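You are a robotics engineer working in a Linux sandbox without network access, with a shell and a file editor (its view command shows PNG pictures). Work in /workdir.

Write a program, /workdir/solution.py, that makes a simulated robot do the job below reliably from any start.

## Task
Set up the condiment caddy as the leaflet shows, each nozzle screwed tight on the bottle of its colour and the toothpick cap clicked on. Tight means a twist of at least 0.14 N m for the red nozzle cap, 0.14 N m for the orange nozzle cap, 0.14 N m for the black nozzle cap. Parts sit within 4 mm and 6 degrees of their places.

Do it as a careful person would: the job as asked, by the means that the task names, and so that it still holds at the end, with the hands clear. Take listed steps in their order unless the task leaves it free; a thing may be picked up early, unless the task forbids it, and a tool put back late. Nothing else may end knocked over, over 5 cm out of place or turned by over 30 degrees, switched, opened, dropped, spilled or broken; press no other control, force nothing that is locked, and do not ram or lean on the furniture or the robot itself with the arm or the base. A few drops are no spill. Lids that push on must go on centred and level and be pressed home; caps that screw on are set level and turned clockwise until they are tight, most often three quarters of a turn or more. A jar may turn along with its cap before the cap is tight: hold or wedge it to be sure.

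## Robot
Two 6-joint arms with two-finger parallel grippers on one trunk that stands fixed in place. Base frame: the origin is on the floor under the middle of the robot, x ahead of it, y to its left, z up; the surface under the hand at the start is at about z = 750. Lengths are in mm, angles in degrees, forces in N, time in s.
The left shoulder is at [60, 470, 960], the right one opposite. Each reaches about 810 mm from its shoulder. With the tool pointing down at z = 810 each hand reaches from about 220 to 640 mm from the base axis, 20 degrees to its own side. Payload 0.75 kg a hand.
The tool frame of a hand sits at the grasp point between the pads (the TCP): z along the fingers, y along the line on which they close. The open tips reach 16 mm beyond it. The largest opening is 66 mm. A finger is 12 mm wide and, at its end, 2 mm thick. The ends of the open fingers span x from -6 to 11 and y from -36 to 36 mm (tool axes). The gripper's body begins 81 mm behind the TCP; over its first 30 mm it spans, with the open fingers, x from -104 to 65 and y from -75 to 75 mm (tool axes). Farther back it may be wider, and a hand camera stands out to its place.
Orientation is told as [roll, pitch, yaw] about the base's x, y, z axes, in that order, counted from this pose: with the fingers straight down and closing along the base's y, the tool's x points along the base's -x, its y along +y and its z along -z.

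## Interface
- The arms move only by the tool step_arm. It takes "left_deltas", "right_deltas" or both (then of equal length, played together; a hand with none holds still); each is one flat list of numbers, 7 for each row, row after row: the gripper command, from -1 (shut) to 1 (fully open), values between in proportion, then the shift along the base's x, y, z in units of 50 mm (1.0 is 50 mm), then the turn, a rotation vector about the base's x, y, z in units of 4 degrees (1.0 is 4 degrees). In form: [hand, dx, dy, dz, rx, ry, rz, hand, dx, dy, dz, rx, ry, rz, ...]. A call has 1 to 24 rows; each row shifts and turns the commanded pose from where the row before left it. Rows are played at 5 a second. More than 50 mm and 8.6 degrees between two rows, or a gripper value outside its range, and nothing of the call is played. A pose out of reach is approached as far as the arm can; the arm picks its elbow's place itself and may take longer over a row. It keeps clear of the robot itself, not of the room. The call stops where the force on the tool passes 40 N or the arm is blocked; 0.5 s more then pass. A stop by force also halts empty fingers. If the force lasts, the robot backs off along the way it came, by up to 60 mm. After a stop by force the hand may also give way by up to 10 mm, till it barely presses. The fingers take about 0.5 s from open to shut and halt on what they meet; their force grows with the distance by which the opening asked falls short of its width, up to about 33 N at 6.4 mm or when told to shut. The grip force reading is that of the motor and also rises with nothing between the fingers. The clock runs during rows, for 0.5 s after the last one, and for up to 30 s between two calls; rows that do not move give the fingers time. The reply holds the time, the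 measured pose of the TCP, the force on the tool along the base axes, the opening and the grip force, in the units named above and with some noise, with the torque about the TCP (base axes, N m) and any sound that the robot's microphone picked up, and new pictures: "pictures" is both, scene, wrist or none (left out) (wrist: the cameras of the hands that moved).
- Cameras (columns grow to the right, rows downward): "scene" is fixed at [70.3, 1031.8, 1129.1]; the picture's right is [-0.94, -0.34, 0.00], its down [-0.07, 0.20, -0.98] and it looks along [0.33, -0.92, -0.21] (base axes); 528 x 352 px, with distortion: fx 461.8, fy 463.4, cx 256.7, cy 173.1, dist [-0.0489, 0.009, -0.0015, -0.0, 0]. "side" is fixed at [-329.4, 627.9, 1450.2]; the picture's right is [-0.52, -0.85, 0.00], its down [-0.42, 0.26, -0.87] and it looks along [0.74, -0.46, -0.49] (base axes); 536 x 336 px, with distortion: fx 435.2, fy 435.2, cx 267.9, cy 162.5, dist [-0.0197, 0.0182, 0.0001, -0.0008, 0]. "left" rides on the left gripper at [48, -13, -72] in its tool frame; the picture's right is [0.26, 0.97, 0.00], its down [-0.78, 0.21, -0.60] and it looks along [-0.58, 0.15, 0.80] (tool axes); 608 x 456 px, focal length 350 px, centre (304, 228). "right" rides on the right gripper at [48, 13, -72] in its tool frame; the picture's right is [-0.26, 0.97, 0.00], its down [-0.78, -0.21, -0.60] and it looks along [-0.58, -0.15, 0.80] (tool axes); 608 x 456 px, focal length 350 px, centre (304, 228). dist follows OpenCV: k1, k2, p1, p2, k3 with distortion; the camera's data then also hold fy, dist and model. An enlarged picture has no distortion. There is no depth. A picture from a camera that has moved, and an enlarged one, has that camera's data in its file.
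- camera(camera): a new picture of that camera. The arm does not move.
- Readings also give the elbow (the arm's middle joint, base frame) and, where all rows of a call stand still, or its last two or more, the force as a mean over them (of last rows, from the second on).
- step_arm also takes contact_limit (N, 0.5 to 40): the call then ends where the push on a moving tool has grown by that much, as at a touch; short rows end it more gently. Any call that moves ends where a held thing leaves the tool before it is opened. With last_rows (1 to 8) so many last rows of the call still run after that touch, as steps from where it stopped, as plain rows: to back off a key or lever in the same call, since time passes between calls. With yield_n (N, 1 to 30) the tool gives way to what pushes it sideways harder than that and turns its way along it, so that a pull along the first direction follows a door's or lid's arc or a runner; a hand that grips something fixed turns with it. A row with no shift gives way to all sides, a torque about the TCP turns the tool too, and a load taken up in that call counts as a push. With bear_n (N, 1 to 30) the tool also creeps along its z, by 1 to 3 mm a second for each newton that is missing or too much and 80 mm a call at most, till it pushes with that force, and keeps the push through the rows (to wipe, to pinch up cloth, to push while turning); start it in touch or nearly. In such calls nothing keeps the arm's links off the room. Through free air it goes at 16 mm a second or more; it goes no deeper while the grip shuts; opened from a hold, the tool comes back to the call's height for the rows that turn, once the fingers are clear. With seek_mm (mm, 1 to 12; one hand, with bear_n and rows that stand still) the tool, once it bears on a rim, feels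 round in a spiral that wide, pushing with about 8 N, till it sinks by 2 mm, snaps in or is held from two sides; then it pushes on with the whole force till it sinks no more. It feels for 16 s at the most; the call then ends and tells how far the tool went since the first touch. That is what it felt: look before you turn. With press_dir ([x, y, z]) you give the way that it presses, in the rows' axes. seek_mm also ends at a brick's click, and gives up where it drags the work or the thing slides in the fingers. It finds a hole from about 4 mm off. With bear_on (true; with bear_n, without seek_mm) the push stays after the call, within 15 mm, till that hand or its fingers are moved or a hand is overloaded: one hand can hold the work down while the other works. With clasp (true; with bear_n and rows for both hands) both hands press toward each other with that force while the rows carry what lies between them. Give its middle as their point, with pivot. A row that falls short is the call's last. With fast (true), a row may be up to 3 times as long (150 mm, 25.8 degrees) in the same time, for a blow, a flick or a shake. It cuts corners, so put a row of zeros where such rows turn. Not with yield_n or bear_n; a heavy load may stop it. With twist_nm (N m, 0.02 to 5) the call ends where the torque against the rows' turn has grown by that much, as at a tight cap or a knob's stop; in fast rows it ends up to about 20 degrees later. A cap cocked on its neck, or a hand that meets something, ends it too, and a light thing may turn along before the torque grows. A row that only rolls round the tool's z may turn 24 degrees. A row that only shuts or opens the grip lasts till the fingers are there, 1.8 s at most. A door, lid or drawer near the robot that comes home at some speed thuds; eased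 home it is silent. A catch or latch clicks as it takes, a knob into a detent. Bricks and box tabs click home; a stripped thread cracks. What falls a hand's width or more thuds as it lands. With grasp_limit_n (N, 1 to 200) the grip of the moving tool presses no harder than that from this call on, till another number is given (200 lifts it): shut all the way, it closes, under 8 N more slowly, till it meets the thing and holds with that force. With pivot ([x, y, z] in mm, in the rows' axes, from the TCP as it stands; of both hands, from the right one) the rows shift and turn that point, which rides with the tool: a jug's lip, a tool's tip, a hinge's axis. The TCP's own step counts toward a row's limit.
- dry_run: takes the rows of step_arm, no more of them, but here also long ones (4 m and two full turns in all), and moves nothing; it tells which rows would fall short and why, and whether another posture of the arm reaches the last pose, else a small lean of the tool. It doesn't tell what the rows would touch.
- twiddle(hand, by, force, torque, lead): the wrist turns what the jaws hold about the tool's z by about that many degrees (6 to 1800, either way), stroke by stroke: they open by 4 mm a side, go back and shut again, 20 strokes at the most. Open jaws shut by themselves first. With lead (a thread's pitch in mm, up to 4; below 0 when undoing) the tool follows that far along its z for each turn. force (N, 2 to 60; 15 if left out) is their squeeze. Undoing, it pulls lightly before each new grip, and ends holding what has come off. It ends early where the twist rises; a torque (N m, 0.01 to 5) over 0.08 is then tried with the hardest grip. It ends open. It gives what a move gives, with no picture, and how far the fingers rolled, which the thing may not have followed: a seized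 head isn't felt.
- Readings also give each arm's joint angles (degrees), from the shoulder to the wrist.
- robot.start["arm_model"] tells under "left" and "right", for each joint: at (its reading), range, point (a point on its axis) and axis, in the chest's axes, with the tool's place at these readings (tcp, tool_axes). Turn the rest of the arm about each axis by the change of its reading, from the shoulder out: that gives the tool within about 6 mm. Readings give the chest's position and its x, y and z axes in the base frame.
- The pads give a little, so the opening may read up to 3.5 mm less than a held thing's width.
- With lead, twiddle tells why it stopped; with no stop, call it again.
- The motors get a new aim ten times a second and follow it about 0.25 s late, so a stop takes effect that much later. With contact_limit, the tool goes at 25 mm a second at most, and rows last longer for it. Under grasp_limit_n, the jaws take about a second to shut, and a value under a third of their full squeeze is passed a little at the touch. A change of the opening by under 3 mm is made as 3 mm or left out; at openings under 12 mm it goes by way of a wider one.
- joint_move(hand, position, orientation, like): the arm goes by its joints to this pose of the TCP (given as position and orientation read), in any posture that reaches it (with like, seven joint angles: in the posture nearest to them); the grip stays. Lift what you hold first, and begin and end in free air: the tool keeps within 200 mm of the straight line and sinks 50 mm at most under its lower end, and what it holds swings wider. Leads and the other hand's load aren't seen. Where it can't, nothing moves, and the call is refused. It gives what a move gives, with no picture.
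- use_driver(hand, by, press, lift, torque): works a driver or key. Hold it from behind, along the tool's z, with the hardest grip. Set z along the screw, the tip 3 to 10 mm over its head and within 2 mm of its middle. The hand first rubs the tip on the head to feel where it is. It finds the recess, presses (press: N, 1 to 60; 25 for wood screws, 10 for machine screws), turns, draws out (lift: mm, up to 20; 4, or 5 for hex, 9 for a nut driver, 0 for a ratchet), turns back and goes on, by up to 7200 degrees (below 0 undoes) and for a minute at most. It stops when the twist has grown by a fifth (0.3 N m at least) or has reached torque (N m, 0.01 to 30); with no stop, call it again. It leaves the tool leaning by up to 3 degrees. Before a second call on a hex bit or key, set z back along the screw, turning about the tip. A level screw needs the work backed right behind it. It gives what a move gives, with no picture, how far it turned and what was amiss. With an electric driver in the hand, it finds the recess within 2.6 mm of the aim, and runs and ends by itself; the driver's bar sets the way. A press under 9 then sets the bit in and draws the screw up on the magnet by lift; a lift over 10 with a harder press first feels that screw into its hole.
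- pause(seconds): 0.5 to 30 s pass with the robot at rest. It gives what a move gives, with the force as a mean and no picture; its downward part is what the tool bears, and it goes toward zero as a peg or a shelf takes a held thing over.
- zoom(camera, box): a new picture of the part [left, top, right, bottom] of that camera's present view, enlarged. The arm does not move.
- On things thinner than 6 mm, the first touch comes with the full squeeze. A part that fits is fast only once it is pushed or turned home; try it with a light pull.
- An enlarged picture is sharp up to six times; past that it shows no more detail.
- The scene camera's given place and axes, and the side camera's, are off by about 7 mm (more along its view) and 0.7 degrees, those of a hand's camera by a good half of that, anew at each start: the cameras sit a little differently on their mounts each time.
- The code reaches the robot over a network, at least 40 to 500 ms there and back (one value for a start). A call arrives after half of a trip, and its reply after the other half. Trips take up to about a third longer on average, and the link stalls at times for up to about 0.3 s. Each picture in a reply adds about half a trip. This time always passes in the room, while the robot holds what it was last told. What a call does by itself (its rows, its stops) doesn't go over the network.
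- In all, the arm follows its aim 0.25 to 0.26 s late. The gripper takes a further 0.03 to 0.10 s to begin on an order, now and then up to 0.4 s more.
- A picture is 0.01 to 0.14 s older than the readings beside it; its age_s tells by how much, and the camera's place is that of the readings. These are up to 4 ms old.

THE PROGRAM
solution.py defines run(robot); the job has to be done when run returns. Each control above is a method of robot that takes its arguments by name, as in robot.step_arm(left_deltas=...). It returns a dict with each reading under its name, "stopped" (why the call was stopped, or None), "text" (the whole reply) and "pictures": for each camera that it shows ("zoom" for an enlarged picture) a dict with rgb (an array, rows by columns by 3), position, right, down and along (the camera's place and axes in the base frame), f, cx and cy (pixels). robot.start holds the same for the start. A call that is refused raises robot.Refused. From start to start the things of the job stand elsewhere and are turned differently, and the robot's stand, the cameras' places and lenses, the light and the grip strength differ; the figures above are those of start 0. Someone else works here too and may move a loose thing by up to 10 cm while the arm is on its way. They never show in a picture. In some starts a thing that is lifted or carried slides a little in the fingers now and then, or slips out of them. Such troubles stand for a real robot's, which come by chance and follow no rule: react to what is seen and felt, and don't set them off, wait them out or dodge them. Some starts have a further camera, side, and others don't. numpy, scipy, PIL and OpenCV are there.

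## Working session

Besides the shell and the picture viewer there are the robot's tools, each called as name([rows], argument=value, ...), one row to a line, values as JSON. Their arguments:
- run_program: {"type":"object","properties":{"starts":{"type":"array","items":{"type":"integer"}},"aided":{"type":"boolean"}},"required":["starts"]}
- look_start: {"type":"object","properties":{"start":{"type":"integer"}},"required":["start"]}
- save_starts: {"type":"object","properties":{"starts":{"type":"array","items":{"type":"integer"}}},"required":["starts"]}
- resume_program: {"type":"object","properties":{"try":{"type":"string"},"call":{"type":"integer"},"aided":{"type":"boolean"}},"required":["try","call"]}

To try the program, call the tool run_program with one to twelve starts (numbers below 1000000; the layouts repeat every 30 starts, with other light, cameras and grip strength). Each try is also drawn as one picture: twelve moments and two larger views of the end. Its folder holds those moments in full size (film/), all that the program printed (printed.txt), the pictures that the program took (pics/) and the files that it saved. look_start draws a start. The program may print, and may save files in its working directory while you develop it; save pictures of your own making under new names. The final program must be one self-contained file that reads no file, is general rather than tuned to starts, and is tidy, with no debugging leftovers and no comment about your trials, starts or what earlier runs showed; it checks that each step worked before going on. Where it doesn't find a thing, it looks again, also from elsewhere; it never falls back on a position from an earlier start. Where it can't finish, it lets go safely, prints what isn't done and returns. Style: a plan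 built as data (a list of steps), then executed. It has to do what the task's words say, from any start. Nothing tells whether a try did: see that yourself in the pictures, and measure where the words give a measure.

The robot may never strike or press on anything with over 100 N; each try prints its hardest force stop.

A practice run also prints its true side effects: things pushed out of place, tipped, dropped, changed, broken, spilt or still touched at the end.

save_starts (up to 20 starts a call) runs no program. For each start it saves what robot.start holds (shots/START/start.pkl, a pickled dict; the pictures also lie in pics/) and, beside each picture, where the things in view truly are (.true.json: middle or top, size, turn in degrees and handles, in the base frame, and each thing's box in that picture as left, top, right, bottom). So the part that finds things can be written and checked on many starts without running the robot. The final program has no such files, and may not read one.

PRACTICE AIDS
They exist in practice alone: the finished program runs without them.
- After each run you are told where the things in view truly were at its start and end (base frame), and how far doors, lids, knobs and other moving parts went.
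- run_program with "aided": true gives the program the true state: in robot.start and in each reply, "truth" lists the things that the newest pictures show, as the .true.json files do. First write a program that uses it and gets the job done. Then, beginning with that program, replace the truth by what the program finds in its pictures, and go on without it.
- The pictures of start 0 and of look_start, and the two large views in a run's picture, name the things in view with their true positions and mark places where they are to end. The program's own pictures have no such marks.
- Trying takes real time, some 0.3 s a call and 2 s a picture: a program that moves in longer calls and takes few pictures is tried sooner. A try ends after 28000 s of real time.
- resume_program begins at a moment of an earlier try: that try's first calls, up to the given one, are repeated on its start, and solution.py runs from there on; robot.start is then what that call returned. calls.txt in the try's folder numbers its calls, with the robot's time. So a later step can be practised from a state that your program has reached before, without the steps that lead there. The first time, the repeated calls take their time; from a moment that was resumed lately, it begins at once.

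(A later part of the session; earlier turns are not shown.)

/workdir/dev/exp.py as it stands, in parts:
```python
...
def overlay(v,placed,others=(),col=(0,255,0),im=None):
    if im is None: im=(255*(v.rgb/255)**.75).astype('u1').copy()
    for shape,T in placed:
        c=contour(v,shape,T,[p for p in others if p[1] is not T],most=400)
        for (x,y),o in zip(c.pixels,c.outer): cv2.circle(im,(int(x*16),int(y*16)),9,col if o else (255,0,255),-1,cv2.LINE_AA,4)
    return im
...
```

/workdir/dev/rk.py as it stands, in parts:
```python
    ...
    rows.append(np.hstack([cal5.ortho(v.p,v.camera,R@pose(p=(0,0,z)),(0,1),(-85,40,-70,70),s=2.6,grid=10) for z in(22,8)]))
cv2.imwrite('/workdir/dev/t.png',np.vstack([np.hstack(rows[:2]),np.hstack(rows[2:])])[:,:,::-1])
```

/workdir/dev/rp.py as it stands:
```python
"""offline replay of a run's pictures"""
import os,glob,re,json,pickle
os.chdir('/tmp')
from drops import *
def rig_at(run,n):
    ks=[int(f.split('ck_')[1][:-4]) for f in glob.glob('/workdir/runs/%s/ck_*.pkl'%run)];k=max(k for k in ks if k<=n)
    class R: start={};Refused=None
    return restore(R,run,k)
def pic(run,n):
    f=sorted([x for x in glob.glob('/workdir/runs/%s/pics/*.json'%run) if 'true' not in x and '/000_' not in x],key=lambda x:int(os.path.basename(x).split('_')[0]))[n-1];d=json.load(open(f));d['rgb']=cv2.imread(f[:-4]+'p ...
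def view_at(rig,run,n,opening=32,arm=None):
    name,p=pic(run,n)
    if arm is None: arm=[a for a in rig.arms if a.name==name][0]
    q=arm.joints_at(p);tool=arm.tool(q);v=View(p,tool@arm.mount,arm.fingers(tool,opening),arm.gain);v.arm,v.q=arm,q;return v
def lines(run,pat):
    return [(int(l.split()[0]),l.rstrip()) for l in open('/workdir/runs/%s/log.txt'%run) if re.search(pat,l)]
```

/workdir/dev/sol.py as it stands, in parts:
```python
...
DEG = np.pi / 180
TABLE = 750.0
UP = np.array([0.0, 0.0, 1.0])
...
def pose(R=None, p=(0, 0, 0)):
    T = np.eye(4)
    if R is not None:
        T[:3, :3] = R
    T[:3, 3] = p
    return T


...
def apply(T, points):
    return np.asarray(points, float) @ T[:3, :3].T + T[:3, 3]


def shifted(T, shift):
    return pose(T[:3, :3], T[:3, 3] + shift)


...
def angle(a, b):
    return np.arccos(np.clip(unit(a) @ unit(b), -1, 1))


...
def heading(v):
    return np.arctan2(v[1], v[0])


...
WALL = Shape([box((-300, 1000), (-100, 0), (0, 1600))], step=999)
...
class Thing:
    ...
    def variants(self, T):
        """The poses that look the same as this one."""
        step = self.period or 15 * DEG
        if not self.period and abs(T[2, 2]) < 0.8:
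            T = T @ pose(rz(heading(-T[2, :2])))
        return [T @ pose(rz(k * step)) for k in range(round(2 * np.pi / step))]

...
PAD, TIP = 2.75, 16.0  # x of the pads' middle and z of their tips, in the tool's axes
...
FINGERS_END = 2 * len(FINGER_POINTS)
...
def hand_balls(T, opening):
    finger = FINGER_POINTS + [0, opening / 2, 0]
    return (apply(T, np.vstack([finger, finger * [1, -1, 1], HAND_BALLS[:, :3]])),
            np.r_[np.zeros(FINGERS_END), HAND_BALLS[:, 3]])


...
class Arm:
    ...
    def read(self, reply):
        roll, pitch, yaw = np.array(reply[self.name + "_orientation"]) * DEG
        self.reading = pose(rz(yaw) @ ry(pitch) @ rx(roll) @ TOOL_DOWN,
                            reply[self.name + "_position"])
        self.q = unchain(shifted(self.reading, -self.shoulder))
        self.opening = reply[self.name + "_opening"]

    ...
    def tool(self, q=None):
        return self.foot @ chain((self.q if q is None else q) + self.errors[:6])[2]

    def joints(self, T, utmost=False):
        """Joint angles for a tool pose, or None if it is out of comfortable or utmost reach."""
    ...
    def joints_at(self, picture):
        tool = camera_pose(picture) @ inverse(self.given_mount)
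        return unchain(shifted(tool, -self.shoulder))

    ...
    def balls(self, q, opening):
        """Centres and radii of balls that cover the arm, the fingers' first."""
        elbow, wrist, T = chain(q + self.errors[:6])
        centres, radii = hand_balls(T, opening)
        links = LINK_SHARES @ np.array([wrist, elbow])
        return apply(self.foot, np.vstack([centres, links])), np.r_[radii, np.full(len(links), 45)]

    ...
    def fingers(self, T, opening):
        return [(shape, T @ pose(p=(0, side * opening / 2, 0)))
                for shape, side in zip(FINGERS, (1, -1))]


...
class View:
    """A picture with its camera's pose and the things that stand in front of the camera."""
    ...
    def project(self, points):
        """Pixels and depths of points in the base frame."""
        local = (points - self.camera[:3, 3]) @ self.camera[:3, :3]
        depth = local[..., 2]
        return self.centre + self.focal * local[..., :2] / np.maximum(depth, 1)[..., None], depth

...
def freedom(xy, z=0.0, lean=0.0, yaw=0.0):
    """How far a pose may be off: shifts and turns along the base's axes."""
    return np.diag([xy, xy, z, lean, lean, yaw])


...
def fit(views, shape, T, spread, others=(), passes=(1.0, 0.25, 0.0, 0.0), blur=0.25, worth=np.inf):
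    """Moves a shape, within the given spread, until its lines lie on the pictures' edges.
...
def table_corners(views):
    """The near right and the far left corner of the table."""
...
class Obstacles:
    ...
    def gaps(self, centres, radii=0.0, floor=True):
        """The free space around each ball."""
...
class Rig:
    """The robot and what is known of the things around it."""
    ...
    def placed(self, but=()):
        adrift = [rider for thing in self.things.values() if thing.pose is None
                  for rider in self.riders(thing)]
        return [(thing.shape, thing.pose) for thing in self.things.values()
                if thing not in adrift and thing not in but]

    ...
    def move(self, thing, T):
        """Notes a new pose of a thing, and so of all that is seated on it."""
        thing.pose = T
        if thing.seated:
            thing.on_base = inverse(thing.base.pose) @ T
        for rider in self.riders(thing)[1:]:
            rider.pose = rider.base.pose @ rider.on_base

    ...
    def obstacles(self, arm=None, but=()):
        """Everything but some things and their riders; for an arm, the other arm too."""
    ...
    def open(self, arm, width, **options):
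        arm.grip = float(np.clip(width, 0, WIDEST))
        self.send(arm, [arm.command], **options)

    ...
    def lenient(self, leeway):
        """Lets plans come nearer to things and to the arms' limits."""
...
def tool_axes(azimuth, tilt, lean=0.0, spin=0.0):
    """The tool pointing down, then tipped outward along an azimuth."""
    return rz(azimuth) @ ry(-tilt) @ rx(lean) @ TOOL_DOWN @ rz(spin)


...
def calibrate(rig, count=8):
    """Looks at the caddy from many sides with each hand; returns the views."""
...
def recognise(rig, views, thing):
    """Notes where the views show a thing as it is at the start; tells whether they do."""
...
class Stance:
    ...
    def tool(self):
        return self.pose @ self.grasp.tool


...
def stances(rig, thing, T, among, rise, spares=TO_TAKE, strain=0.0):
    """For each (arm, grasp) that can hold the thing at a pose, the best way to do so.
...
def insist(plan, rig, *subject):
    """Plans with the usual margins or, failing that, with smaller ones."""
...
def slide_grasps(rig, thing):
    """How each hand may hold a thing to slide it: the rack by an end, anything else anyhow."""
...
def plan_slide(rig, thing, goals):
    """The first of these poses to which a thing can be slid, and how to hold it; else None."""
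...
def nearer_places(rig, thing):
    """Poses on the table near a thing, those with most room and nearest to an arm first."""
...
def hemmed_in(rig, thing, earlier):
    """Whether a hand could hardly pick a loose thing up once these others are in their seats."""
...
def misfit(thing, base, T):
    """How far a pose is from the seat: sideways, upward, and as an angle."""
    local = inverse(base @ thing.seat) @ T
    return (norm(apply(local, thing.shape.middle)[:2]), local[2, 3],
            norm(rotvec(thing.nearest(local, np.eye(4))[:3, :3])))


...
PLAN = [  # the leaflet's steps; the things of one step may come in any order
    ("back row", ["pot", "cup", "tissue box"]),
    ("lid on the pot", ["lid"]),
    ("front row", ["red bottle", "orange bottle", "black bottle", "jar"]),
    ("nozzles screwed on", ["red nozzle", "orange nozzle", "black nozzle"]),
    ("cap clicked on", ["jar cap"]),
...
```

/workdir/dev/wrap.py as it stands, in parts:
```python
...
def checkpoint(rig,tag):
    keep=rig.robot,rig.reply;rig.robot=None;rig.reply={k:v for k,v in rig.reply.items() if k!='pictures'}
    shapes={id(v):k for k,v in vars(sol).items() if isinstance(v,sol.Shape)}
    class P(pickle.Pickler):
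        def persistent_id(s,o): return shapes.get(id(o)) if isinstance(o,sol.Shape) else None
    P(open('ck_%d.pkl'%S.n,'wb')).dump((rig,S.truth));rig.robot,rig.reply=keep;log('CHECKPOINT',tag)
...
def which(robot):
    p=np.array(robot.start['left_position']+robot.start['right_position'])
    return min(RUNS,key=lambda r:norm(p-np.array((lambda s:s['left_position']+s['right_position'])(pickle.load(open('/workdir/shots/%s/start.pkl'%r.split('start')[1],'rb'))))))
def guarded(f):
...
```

```bash
cd /workdir/dev && cat > rb.py <<'E'
"""rebuilds a rig from the pictures of an unaided run"""
from rp import *
def picture(f):
    d=json.load(open(f[:-3]+'json'));d['rgb']=cv2.imread(f)[:,:,::-1].copy();return d
def files(run): return sorted([f for f in glob.glob('/workdir/runs/%s/pics/*.png'%run) if '/000_' not in f],key=lambda x:int(os.path.basename(x).split('_')[0]))
def view_of(rig,f,opening=66,name=None):
    arm=[a for a in rig.arms if a.name==(name or f.split('_')[-1][:-4])][0];p=picture(f)
    q=arm.joints_at(p);tool=arm.tool(q);v=View(p,tool@arm.mount,arm.fingers(tool,opening),arm.gain);v.arm,v.q=arm,q;return v
def at_call(rig,run,n,**k): return view_of(rig,[f for f in files(run) if int(os.path.basename(f).split('_')[0])==n][0],**k)
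def rebuild(run):
    s=run.split('start')[1]
    class R: start=pickle.load(open('/workdir/shots/%s/start.pkl'%s,'rb'));Refused=None
    rig=Rig(R);fs=iter(files(run));keep=sol.view_from,sol.park,sol.viewpoints
    sol.view_from=lambda rig,arm,q:view_of(rig,next(fs));sol.park=lambda *a:0;sol.viewpoints=lambda rig,arm,*a:[arm.q]
    views=sol.calibrate(rig);sol.view_from,sol.park,sol.viewpoints=keep
    views+=[view_of(rig,next(fs)) for _ in range(14)]
    rig.table=table_corners(views);rig.room[WALL]=pose(p=(0,min(-600,rig.table[0][1]),0));rig.unknown=[]
    for t in rig.things.values():
        if t.pose is None: recognise(rig,views,t)
    for a in rig.arms: a.q=a.aim=a.joints(pose(tool_axes(0,0),a.shoulder+[270,-30*a.side,110]))
    return rig
def cached(run):
    f='/workdir/runs/%s/ck_1.pkl'%run
    if not os.path.exists(f):
        rig=rebuild(run);os.chdir('/workdir/runs/'+run);S.n=1;checkpoint(rig,'');os.chdir('/tmp')
    return rig_at(run,1)
def put_in(rig,*names):
    for n in names or [n for _,ns in PLAN for n in ns if n!='rack']:
        t=rig.things[n];t.seated=t.fastened=True;rig.move(t,shifted(t.goal,-t.sink*UP))
E
cat > t1.py <<'E'
from rb import *
run='037_start62';rig=cached(run);put_in(rig)
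pot=rig.things['pot'];P=pot.pose.copy();ims=[]
for calls in ([605,608,610,612,615,617,619],[608,610,612,615,617,619],[622,624,627,629]):
    views=[at_call(rig,run,n) for n in calls]
    for k in range(4):
        pot.seated=True;rig.move(pot,P)
        f=fit(views,pot.shape,pot.pose,freedom(1.5,2,2*DEG,0),rig.placed([pot]),worth=14)
        print(calls,'%.2f/%d'%(f.support,f.amount),np.array(misfit(pot,pot.base.pose,f.pose))/[1,1,DEG])
    if len(calls)<7:
      for v in views:
        px=v.project(pot.middle)[0].astype(int);im=overlay(v,[(pot.shape,f.pose)],rig.placed([pot]))
        ims.append(cv2.resize(cv2.getRectSubPix(im,(140,140),(float(px[0]),float(px[1]))),(300,300)))
cv2.imwrite('/workdir/dev/t.png',np.vstack([np.hstack(ims[:5]),np.hstack(ims[5:])])[:,:,::-1])
E
OMP_NUM_THREADS=1 python3 t1.py
```

```text
Traceback (most recent call last):
  File "/workdir/dev/t1.py", line 5, in <module>
    views=[at_call(rig,run,n) for n in calls]
           ~~~~~~~^^^^^^^^^^^
  File "/workdir/dev/rb.py", line 9, in at_call
    def at_call(rig,run,n,**k): return view_of(rig,[f for f in files(run) if int(os.path.basename(f).split('_')[0])==n][0],**k)
                                                   ~~~~~~~~~~~~~~~~~~~~~~~~~~~~~~~~~~~~~~~~~~~~~~~~~~~~~~~~~~~~~~~~~~~~^^^
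IndexError: list index out of range
```

View /workdir/dev/t.png

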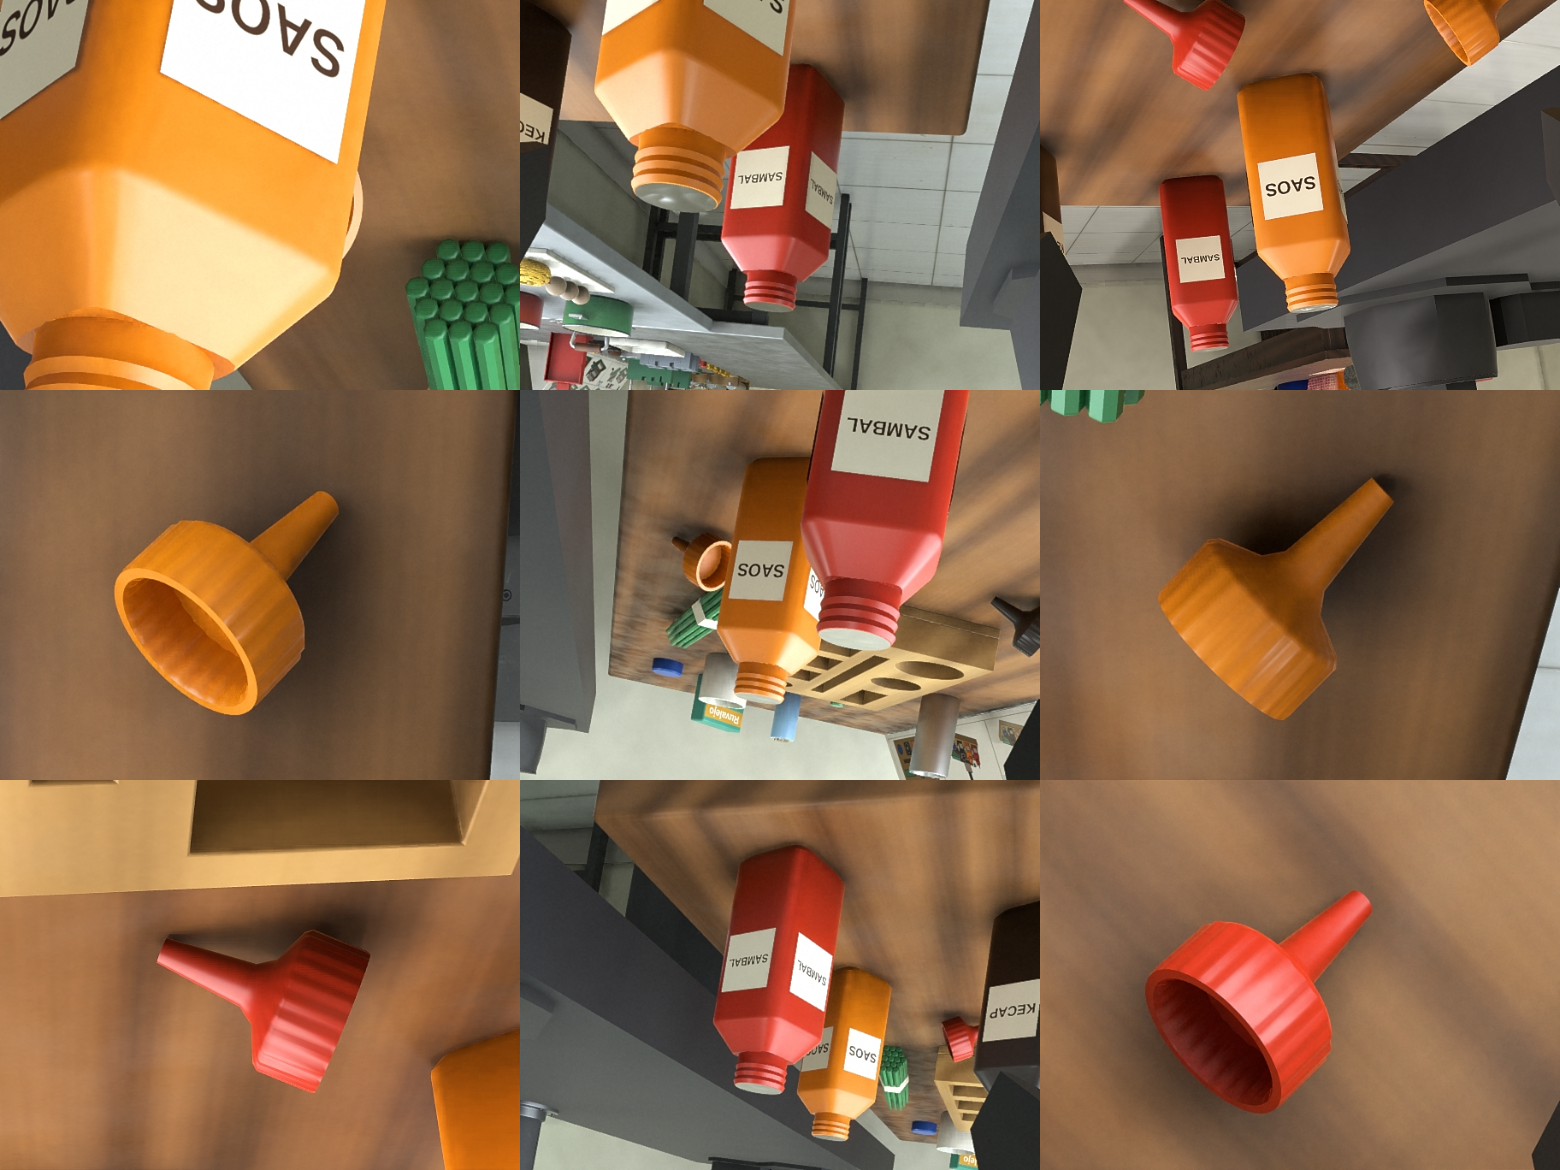

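```bash
cd /workdir && ls runs/037_start62/pics | grep png | sort -n | awk -F_ '$1>585 && $1<650' | tr '\n' ' '; echo; grep -c "camera\|zoom" runs/037_start62/calls.txt; ls runs/037_start62/pics | grep png | grep -vc "^000"; awk '$1>583 && $1<601' runs/037_start62/calls.txt | tr '\n' ';'
```

```text
588_right.png 589_zoom.png 592_left.png 594_left.png 598_left.png 603_left.png 604_zoom.png 611_left.png 612_zoom.png 616_left.png 617_zoom.png 620_right.png 622_right.png 627_right.png 633_right.png 634_zoom.png 638_right.png 639_zoom.png 648_left.png 
341
341
584 1055.9 s step_arm;585 1057.1 s step_arm;586 1060.2 s step_arm;587 1060.3 s camera;588 1060.5 s zoom;589 1064.8 s step_arm;590 1067.1 s step_arm;591 1069.3 s step_arm;592 1070.2 s step_arm;593 1071.2 s step_arm;594 1073.1 s step_arm;595 1077.8 s step_arm;596 1080.9 s step_arm;597 1081.0 s camera;598 1084.6 s step_arm;599 1084.7 s camera;600 1088.1 s step_arm;
```

```bash
cd /workdir/dev && python3 - <<'E'
s=open('rb.py').read()
s=s.replace("""return view_of(rig,[f for f in files(run) if int(os.path.basename(f).split('_')[0])==n][0],**k)""","""return view_of(rig,files(run)[[int(l.split()[0]) for l in open('/workdir/runs/%s/calls.txt'%run) if 'camera' in l or 'zoom' in l].index(n)],**k)""")
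open('rb.py','w').write(s)
E
sed -i 's/for calls in (\[605.*/for calls in ([597,599,603,605,608,610],[612,615,617,619],[622,624,627,629]):/; s/np.vstack(\[np.hstack(ims\[:5\]),np.hstack(ims\[5:\])\])/np.vstack([np.hstack((ims+ims)[k:k+5]) for k in (0,5,10)])/' t1.py; OMP_NUM_THREADS=1 python3 t1.py
```

```text
[597, 599, 603, 605, 608, 610] 0.60/12 [ 0.75 -0.    0.09]
[597, 599, 603, 605, 608, 610] 0.60/12 [ 0.75 -0.    0.09]
[597, 599, 603, 605, 608, 610] 0.60/12 [ 0.75 -0.    0.09]
[597, 599, 603, 605, 608, 610] 0.60/12 [ 0.75 -0.    0.09]
[612, 615, 617, 619] 0.78/11 [ 1.1  -0.    0.06]
[612, 615, 617, 619] 0.78/11 [ 1.1  -0.    0.06]
[612, 615, 617, 619] 0.78/11 [ 1.1  -0.    0.06]
[612, 615, 617, 619] 0.78/11 [ 1.1  -0.    0.06]
[622, 624, 627, 629] 0.77/16 [0.83 0.01 0.51]
[622, 624, 627, 629] 0.77/16 [0.83 0.01 0.51]
[622, 624, 627, 629] 0.77/16 [0.82 0.01 0.51]
[622, 624, 627, 629] 0.77/16 [0.83 0.01 0.51]
```

View /workdir/dev/t.png

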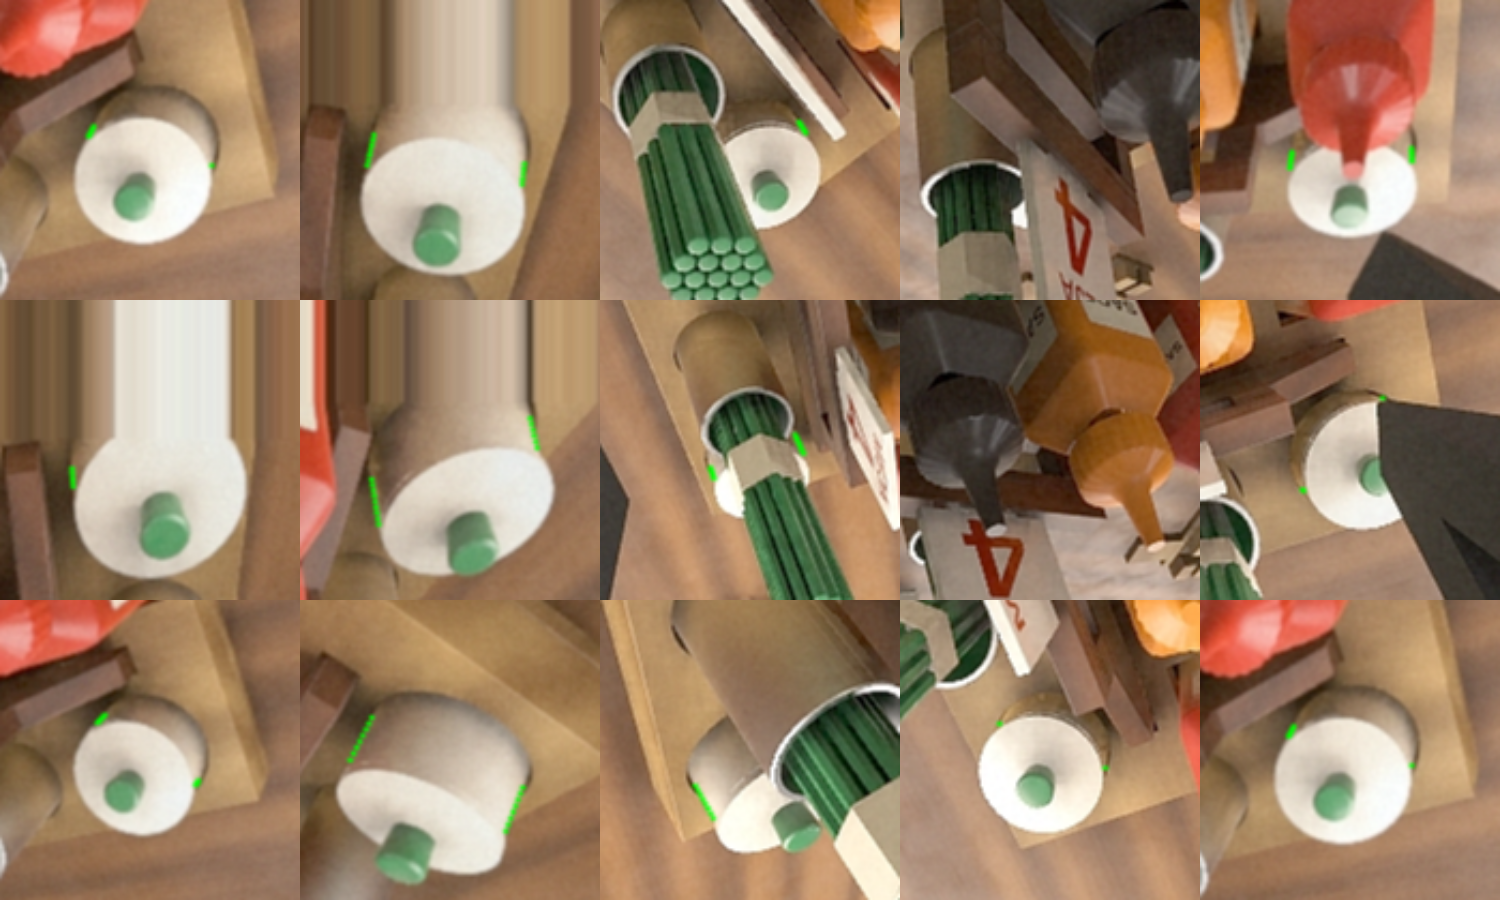

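```bash
cd /workdir/dev && cat > t1.py <<'E'
from rb import *
run='037_start60';rig=cached(run)
t=rig.things['black nozzle'];print(t.pose,t.middle,rig.things['leaflet'].pose,[(a.errors[:6]/DEG).round(1) for a in rig.arms])
parts=[rig.things[n] for _,ns in PLAN for n in ns]
t0=time.time();print('hemmed',hemmed_in(rig,t,parts[:parts.index(t)]),time.time()-t0)
t0=time.time();p=insist(plan_pick,rig,t);print(p and st(p),time.time()-t0)
for lee in (0,1.5,3):
  with rig.lenient(lee) if lee else contextlib.nullcontext():
    holds=stances(rig,t,t.pose,slide_grasps(rig,t),0)
    print(lee,len(holds),[(st(s),round(s.cost,1)) for s in holds.values()][:5])
    t0=time.time();r=plan_slide(rig,t,nearer_places(rig,t));print(r and (r[0][:3,3],st(r[1])),time.time()-t0)
for arm,g in slide_grasps(rig,t):
    if arm.name=='left': continue
    T=t.variants(t.pose)[0]@g.tool;q=arm.joints(T,True)
    if q is None: continue
    c,r=arm.balls(q,61);ob=rig.obstacles(but=[t]);gaps=ob.gaps(c,r,floor=False);h=c[:,2]-r-TABLE
    print('%.0f %.0f z%.0f'%(heading(T[:3,2])/DEG,angle(T[:3,2],-UP)/DEG,T[2,3]),(q/DEG).round(),'fing %.0f body %.0f'%(gaps[:FINGERS_END].min(),gaps[FINGERS_END:].min()),c[gaps.argmin()].round(),'h %.0f %.0f'%(h[:FINGERS_END].min(),h[FINGERS_END:].min()))
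E
OMP_NUM_THREADS=1 python3 t1.py
```

```text
[[ -0.38   0.46   0.8  654.15]
 [  0.2    0.89  -0.42 -39.02]
 [ -0.9    0.    -0.43 771.78]
 [  0.     0.     0.     1.  ]] [671.72 -48.19 762.24] [[   0.13    0.86    0.5   635.51]
 [  -0.99    0.12    0.07 -322.99]
 [   0.     -0.5     0.87  752.  ]
 [   0.      0.      0.      1.  ]] [array([ 0.4,  0.3, -0.4, -1. ,  0.4, -1.4]), array([ 0.6, -0.2, -0.2, -1.7, -0.7, -3.6])]
hemmed True 2.4294075965881348
None 2.265947103500366
0 0 []
None 0.08080887794494629
1.5 0 []
None 0.1366128921508789
3 0 []
None 0.1347663402557373
15 55 z781 [ 41.  70.  43. -53.  27.  72.] fing -1 body -12 [567. -81. 787.] h 14 22
15 55 z785 [ 41.  69.  43. -53.  28.  71.] fing 0 body -8 [567. -81. 791.] h 18 26
15 60 z776 [ 41.  69.  47. -73.  25.  91.] fing 0 body -25 [566. -81. 774.] h 10 9
15 60 z780 [ 41.  69.  47. -73.  25.  91.] fing -1 body -21 [559. -56. 778.] h 14 13
15 60 z784 [ 41.  68.  48. -72.  25.  90.] fing 1 body -17 [566. -81. 782.] h 18 17
15 65 z779 [ 41.  69.  50. -92.  26. 110.] fing -1 body -29 [559. -56. 770.] h 14 5
15 65 z783 [ 41.  69.  51. -91.  26. 109.] fing -1 body -25 [566. -81. 774.] h 18 9
35 45 z782 [35. 70. 37.  0. 29.  5.] fing -8 body -9 [ 657. -126.  842.] h 15 40
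35 45 z786 [35. 69. 37.  0. 30.  5.] fing -6 body -7 [ 657. -126.  846.] h 19 44
35 50 z777 [35. 67. 45. -1. 18.  6.] fing -9 body -9 [ 652. -130.  833.] h 10 27
35 50 z781 [35. 67. 46. -1. 19.  6.] fing -9 body -7 [ 659. -115.  798.] h 14 31
35 50 z785 [35. 66. 46. -1. 19.  6.] fing -9 body -5 [ 659. -115.  802.] h 18 35
55 55 z777 [ 29.  70.  44.  57.  25. -64.] fing -23 body -13 [ 673. -129.  781.] h 10 18
55 55 z781 [ 29.  69.  44.  57.  26. -64.] fing -23 body -10 [ 673. -129.  785.] h 14 22
55 55 z785 [ 29.  68.  44.  56.  26. -63.] fing -23 body -12 [ 673. -129.  789.] h 18 26
55 60 z776 [ 28.  69.  48.  78.  23. -85.] fing -22 body -20 [ 672. -130.  776.] h 10 9
55 60 z780 [ 28.  68.  49.  77.  23. -84.] fing -22 body -16 [ 672. -130.  780.] h 14 13
55 60 z784 [ 28.  68.  49.  77.  23. -84.] fing -22 body -12 [ 672. -130.  784.] h 18 17
55 65 z775 [  28.   69.   51.   98.   24. -105.] fing -21 body -27 [ 669. -147.  798.] h 10 1
55 65 z779 [  28.   69.   52.   98.   24. -105.] fing -22 body -23 [ 669. -147.  802.] h 14 5
55 65 z783 [  28.   68.   52.   97.   24. -104.] fing -22 body -19 [ 672. -130.  778.] h 18 9
```

View /workdir/runs/037_start60/film.png

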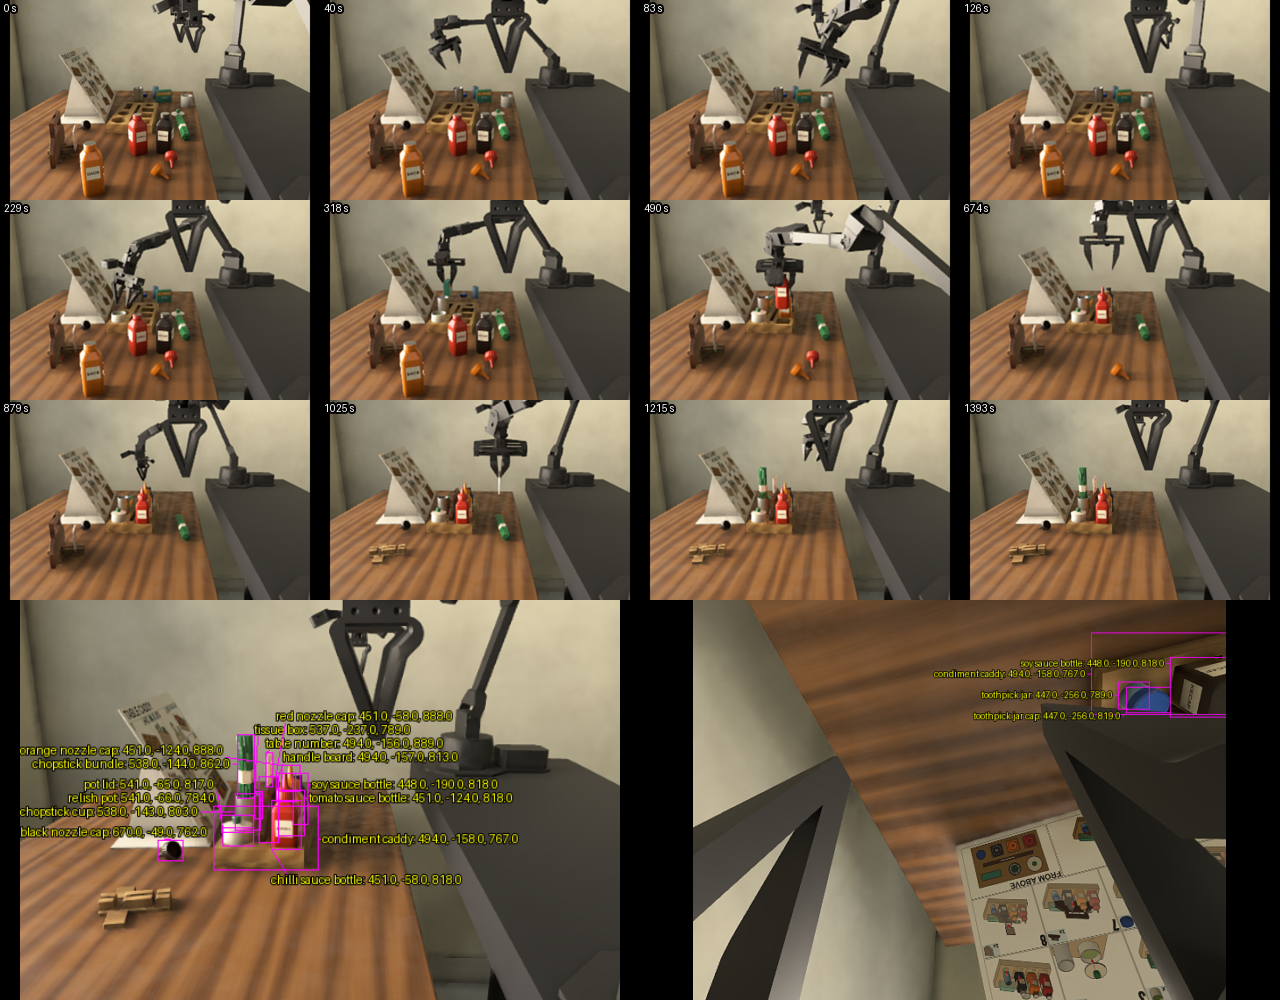

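```bash
cd /workdir && ls -d runs/*start0 runs/*start30 2>/dev/null; grep -n "black nozzle\|LOOKED\|CALIB" runs/035_start0/log.txt | head -20 | cut -c1-220; cd dev; cat > t2.py <<'E'
from rb import *
for run in ('035_start0','037_start60'):
    rig=rig_at(run,100) if run[:3]=='035' else cached(run)
    print(rig.things['leaflet'].pose[:3,3],heading(rig.things['leaflet'].pose[:3,0])/DEG,rig.things['caddy'].pose[:3,3],rig.things['black nozzle'].middle,[a.errors[12:].round(2) for a in rig.arms])
E
OMP_NUM_THREADS=1 python3 t2.py
```

```text
runs/004_start0
runs/005_start0
runs/012_start0
runs/019_start0
runs/021_start0
runs/023_start0
runs/024_start0
runs/035_start0
2:  34    74   CALIBRATED 16 12s cpu [3.1 1.1 0. ] [array([ 0.4, -0.1, -0.3, -1. ,  0.3, -1.2]), array([ 0.6, -0.1, -0.2, -1.7, -0.8, -3.3])]
3:  61   127  LOOKED [ 244. -644.] [] 63s cpu
15:  61   127  SLIDE black nozzle [655. -39.] [542.  74.]
16:  63   161   v031 black nozzle 0.67/83 d [ 0.7  0.6 -0.2] [-0.  -0.   0.6] err [0.4 1.1 0.1]
17:  65   164   v032 black nozzle 0.66/96 d [-0.3 -0.2  0.4] [0.  0.  0.2] err [0.1 0.9 0.7]
19:  69   171    MOVED black nozzle [670.0, -49.0, 762.0] 116 -> [665.0, -57.0, 763.0] 113
20:  70   174     MOVED black nozzle [665.0, -57.0, 763.0] 113 -> [626.0, -70.0, 763.0] 112
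22:  71   175      MOVED black nozzle [626.0, -70.0, 763.0] 112 -> [630.0, -76.0, 763.0] 112
23:  73   178   LOCATE black nozzle
24:  87   208    TRACE black nozzle 130 6 0.50 [633. -76. 762.] tilt 116 | true [631.0, -77.0, 762.0] 115 13s
25: 101   250    TRACE black nozzle 40 12 0.55 [633. -76. 762.] tilt 116 | true [631.0, -77.0, 762.0] 115 8s
26: 101   250    FOUND black nozzle  [633. -76. 762.] tilt 116 | true [631.0, -77.0, 762.0] 115
27: 101   250  SLID black nozzle [617. -64.] home 52
28: 103   274  v045 black nozzle 0.65/86 d [ 0.8  0.1 -0.8] [-0.  -0.   0.3] err [ 0.3  0.6 -0.5]
29: 105   277  v046 black nozzle 0.65/86 d [-0.5 -0.1 -0. ] [-0.  -0.  -0.1] err [-0.2  0.5  0.2]
31: 107   280  shut black nozzle miss [-0.8 -0.2  0.9] F [-15.0, -12.8, 4.4] M [0.12, 0.01, 0.01] op 32.0
32: 109   282  v047 held black nozzle True 0.39/67 0.47 d [0.  0.1 1.3] [-0.1  0.5 -0.1] err [ 1.5 11.4 -0.2] op 32.0
34: 112   292   v048 held black nozzle True 0.41/67 0.47 d [-0.  -0.   0.4] [0.  0.1 0. ] err [3.8 8.9 2.8] op 32.0
37: 117   299   v049 black nozzle 0.36/82 d [ 2.3  1.  -0.6] [ 0.  -0.   2.1] err [ 7.  10.2 -0.2]
212: 296   580   STROKES black nozzle 1.3 ('right', 120, 5) 0.2s
[ 637.1 -324.1  752. ] -82.53217173309046 [ 496.99 -157.09  750.  ] [672.76 -47.68 762.24] [array([ 0.24, -0.14,  1.75,  0.  ,  0.  ,  0.  ]), array([-0.26,  0.15, -0.34, -0.  ,  0.  ,  0.  ])]
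[ 635.51 -322.99  752.  ] -82.30128805691425 [ 496.3 -157.3  750. ] [671.72 -48.19 762.24] [array([ 0.22, -0.54, -0.55, -0.  , -0.  ,  0.  ]), array([-0.24,  0.54, -0.58, -0.  ,  0.  ,  0.  ])]
```

```bash
cd /workdir/dev && cat > t1.py <<'E'
from rb import *
run='037_start60';rig=cached(run)
t=rig.things['black nozzle'];arm=rig.arms[1];ob=rig.obstacles(but=[t]);c0=apply(t.pose,9.5*UP);out=[]
h0=heading(t.middle-arm.shoulder)
for turn,tilt,spin,op,bite in itertools.product(range(-25,21,5),range(30,71,5),range(-45,46,15),(58,66),(4,0)):
    T=pose(tool_axes(h0+turn*DEG,tilt*DEG,0,spin*DEG),c0)@pose(p=(-PAD,0,bite-TIP))
    c,r=hand_balls(T,op);low=c[:FINGERS_END,2].min()-TABLE
    for want in (5,9,13):
        T2=shifted(T,(want-low)*UP);q=arm.joints(T2,True)
        if q is None: continue
        c,r=arm.balls(q,op);g=ob.gaps(c,r,floor=False);h=c[:,2]-r-TABLE
        tips=apply(T2,[[PAD,op/2,TIP],[PAD,-op/2,TIP]])[:,2]-TABLE
        out.append((min(g[:FINGERS_END].min(),np.minimum(g,h)[FINGERS_END:].min()),turn,tilt,spin,op,bite,want,tips.round(),(q/DEG).round(),arm.joints(T2) is not None))
out.sort(key=lambda o:-o[0])
for o in out[:25]: print('%.1f'%o[0],*o[1:])
print()
for o in [o for o in out if o[3]==0][:5]: print('%.1f'%o[0],*o[1:])
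E
OMP_NUM_THREADS=1 python3 t1.py
```

```text
2.9 -20 50 45 66 0 13 [53. 17.] [ 40.  68.  40. -38.  32. 102.] True
2.7 -20 50 45 58 0 13 [49. 17.] [ 40.  68.  40. -39.  32. 102.] True
2.7 -15 50 45 58 4 13 [49. 17.] [ 39.  67.  42. -33.  28.  93.] True
2.6 -20 50 45 58 4 13 [49. 17.] [ 40.  69.  38. -37.  33. 100.] False
2.4 -20 50 30 58 0 9 [36. 14.] [ 40.  69.  39. -39.  32.  87.] False
2.1 0 50 -45 58 4 13 [17. 49.] [ 35.  65.  46.  -1.  19. -38.] True
2.1 -15 50 45 66 4 9 [49. 13.] [ 39.  67.  42. -33.  28.  93.] True
1.7 -5 45 -45 58 4 13 [17. 46.] [ 36.  68.  37.  -9.  31. -27.] True
1.7 -5 45 -45 58 0 13 [17. 46.] [ 36.  67.  39.  -9.  30. -27.] True
1.7 -5 45 -45 66 4 13 [17. 50.] [ 36.  68.  37.  -9.  31. -27.] True
1.6 -15 50 45 66 4 13 [53. 17.] [ 39.  67.  42. -33.  28.  93.] True
1.6 -5 45 -30 58 0 13 [17. 38.] [ 36.  68.  39.  -9.  30. -12.] True
1.5 -5 45 -45 66 0 13 [17. 50.] [ 36.  67.  39.  -9.  30. -27.] True
1.1 -15 50 45 58 0 9 [45. 13.] [ 39.  67.  44. -35.  27.  95.] True
1.0 -10 50 45 66 0 13 [53. 17.] [ 37.  65.  46. -27.  23.  84.] True
1.0 -15 50 45 58 4 9 [45. 13.] [ 39.  68.  42. -33.  28.  94.] True
1.0 -15 50 45 66 0 9 [49. 13.] [ 39.  66.  44. -35.  27.  95.] True
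0.9 -20 50 45 66 0 9 [49. 13.] [ 40.  68.  40. -39.  32. 102.] True
0.9 -5 45 -30 66 4 13 [17. 41.] [ 36.  69.  37.  -9.  31. -12.] False
0.8 -20 50 45 58 0 9 [45. 13.] [ 40.  69.  40. -39.  32. 102.] False
0.8 -15 50 30 66 0 13 [43. 18.] [ 39.  67.  43. -34.  27.  80.] True
0.6 -15 45 45 66 0 9 [46. 13.] [ 38.  70.  35. -23.  36.  83.] False
0.5 -5 45 -30 66 0 13 [17. 41.] [ 36.  68.  39.  -9.  30. -12.] True
0.5 -10 45 45 66 0 13 [50. 17.] [ 37.  68.  38. -16.  32.  74.] True
0.5 -15 55 45 66 4 13 [56. 18.] [ 39.  65.  48. -50.  22. 110.] True

-4.3 -5 45 0 58 0 9 [13. 13.] [36. 70. 38. -9. 29. 18.] False
-4.3 -5 45 0 58 0 13 [17. 17.] [36. 69. 38. -9. 29. 18.] False
-4.3 -15 50 0 58 0 13 [18. 18.] [ 39.  68.  42. -35.  27.  51.] True
-4.3 -15 50 0 66 0 13 [18. 18.] [ 39.  68.  42. -35.  27.  51.] True
-4.3 -15 50 0 58 4 13 [18. 18.] [ 39.  70.  40. -34.  27.  49.] False
```

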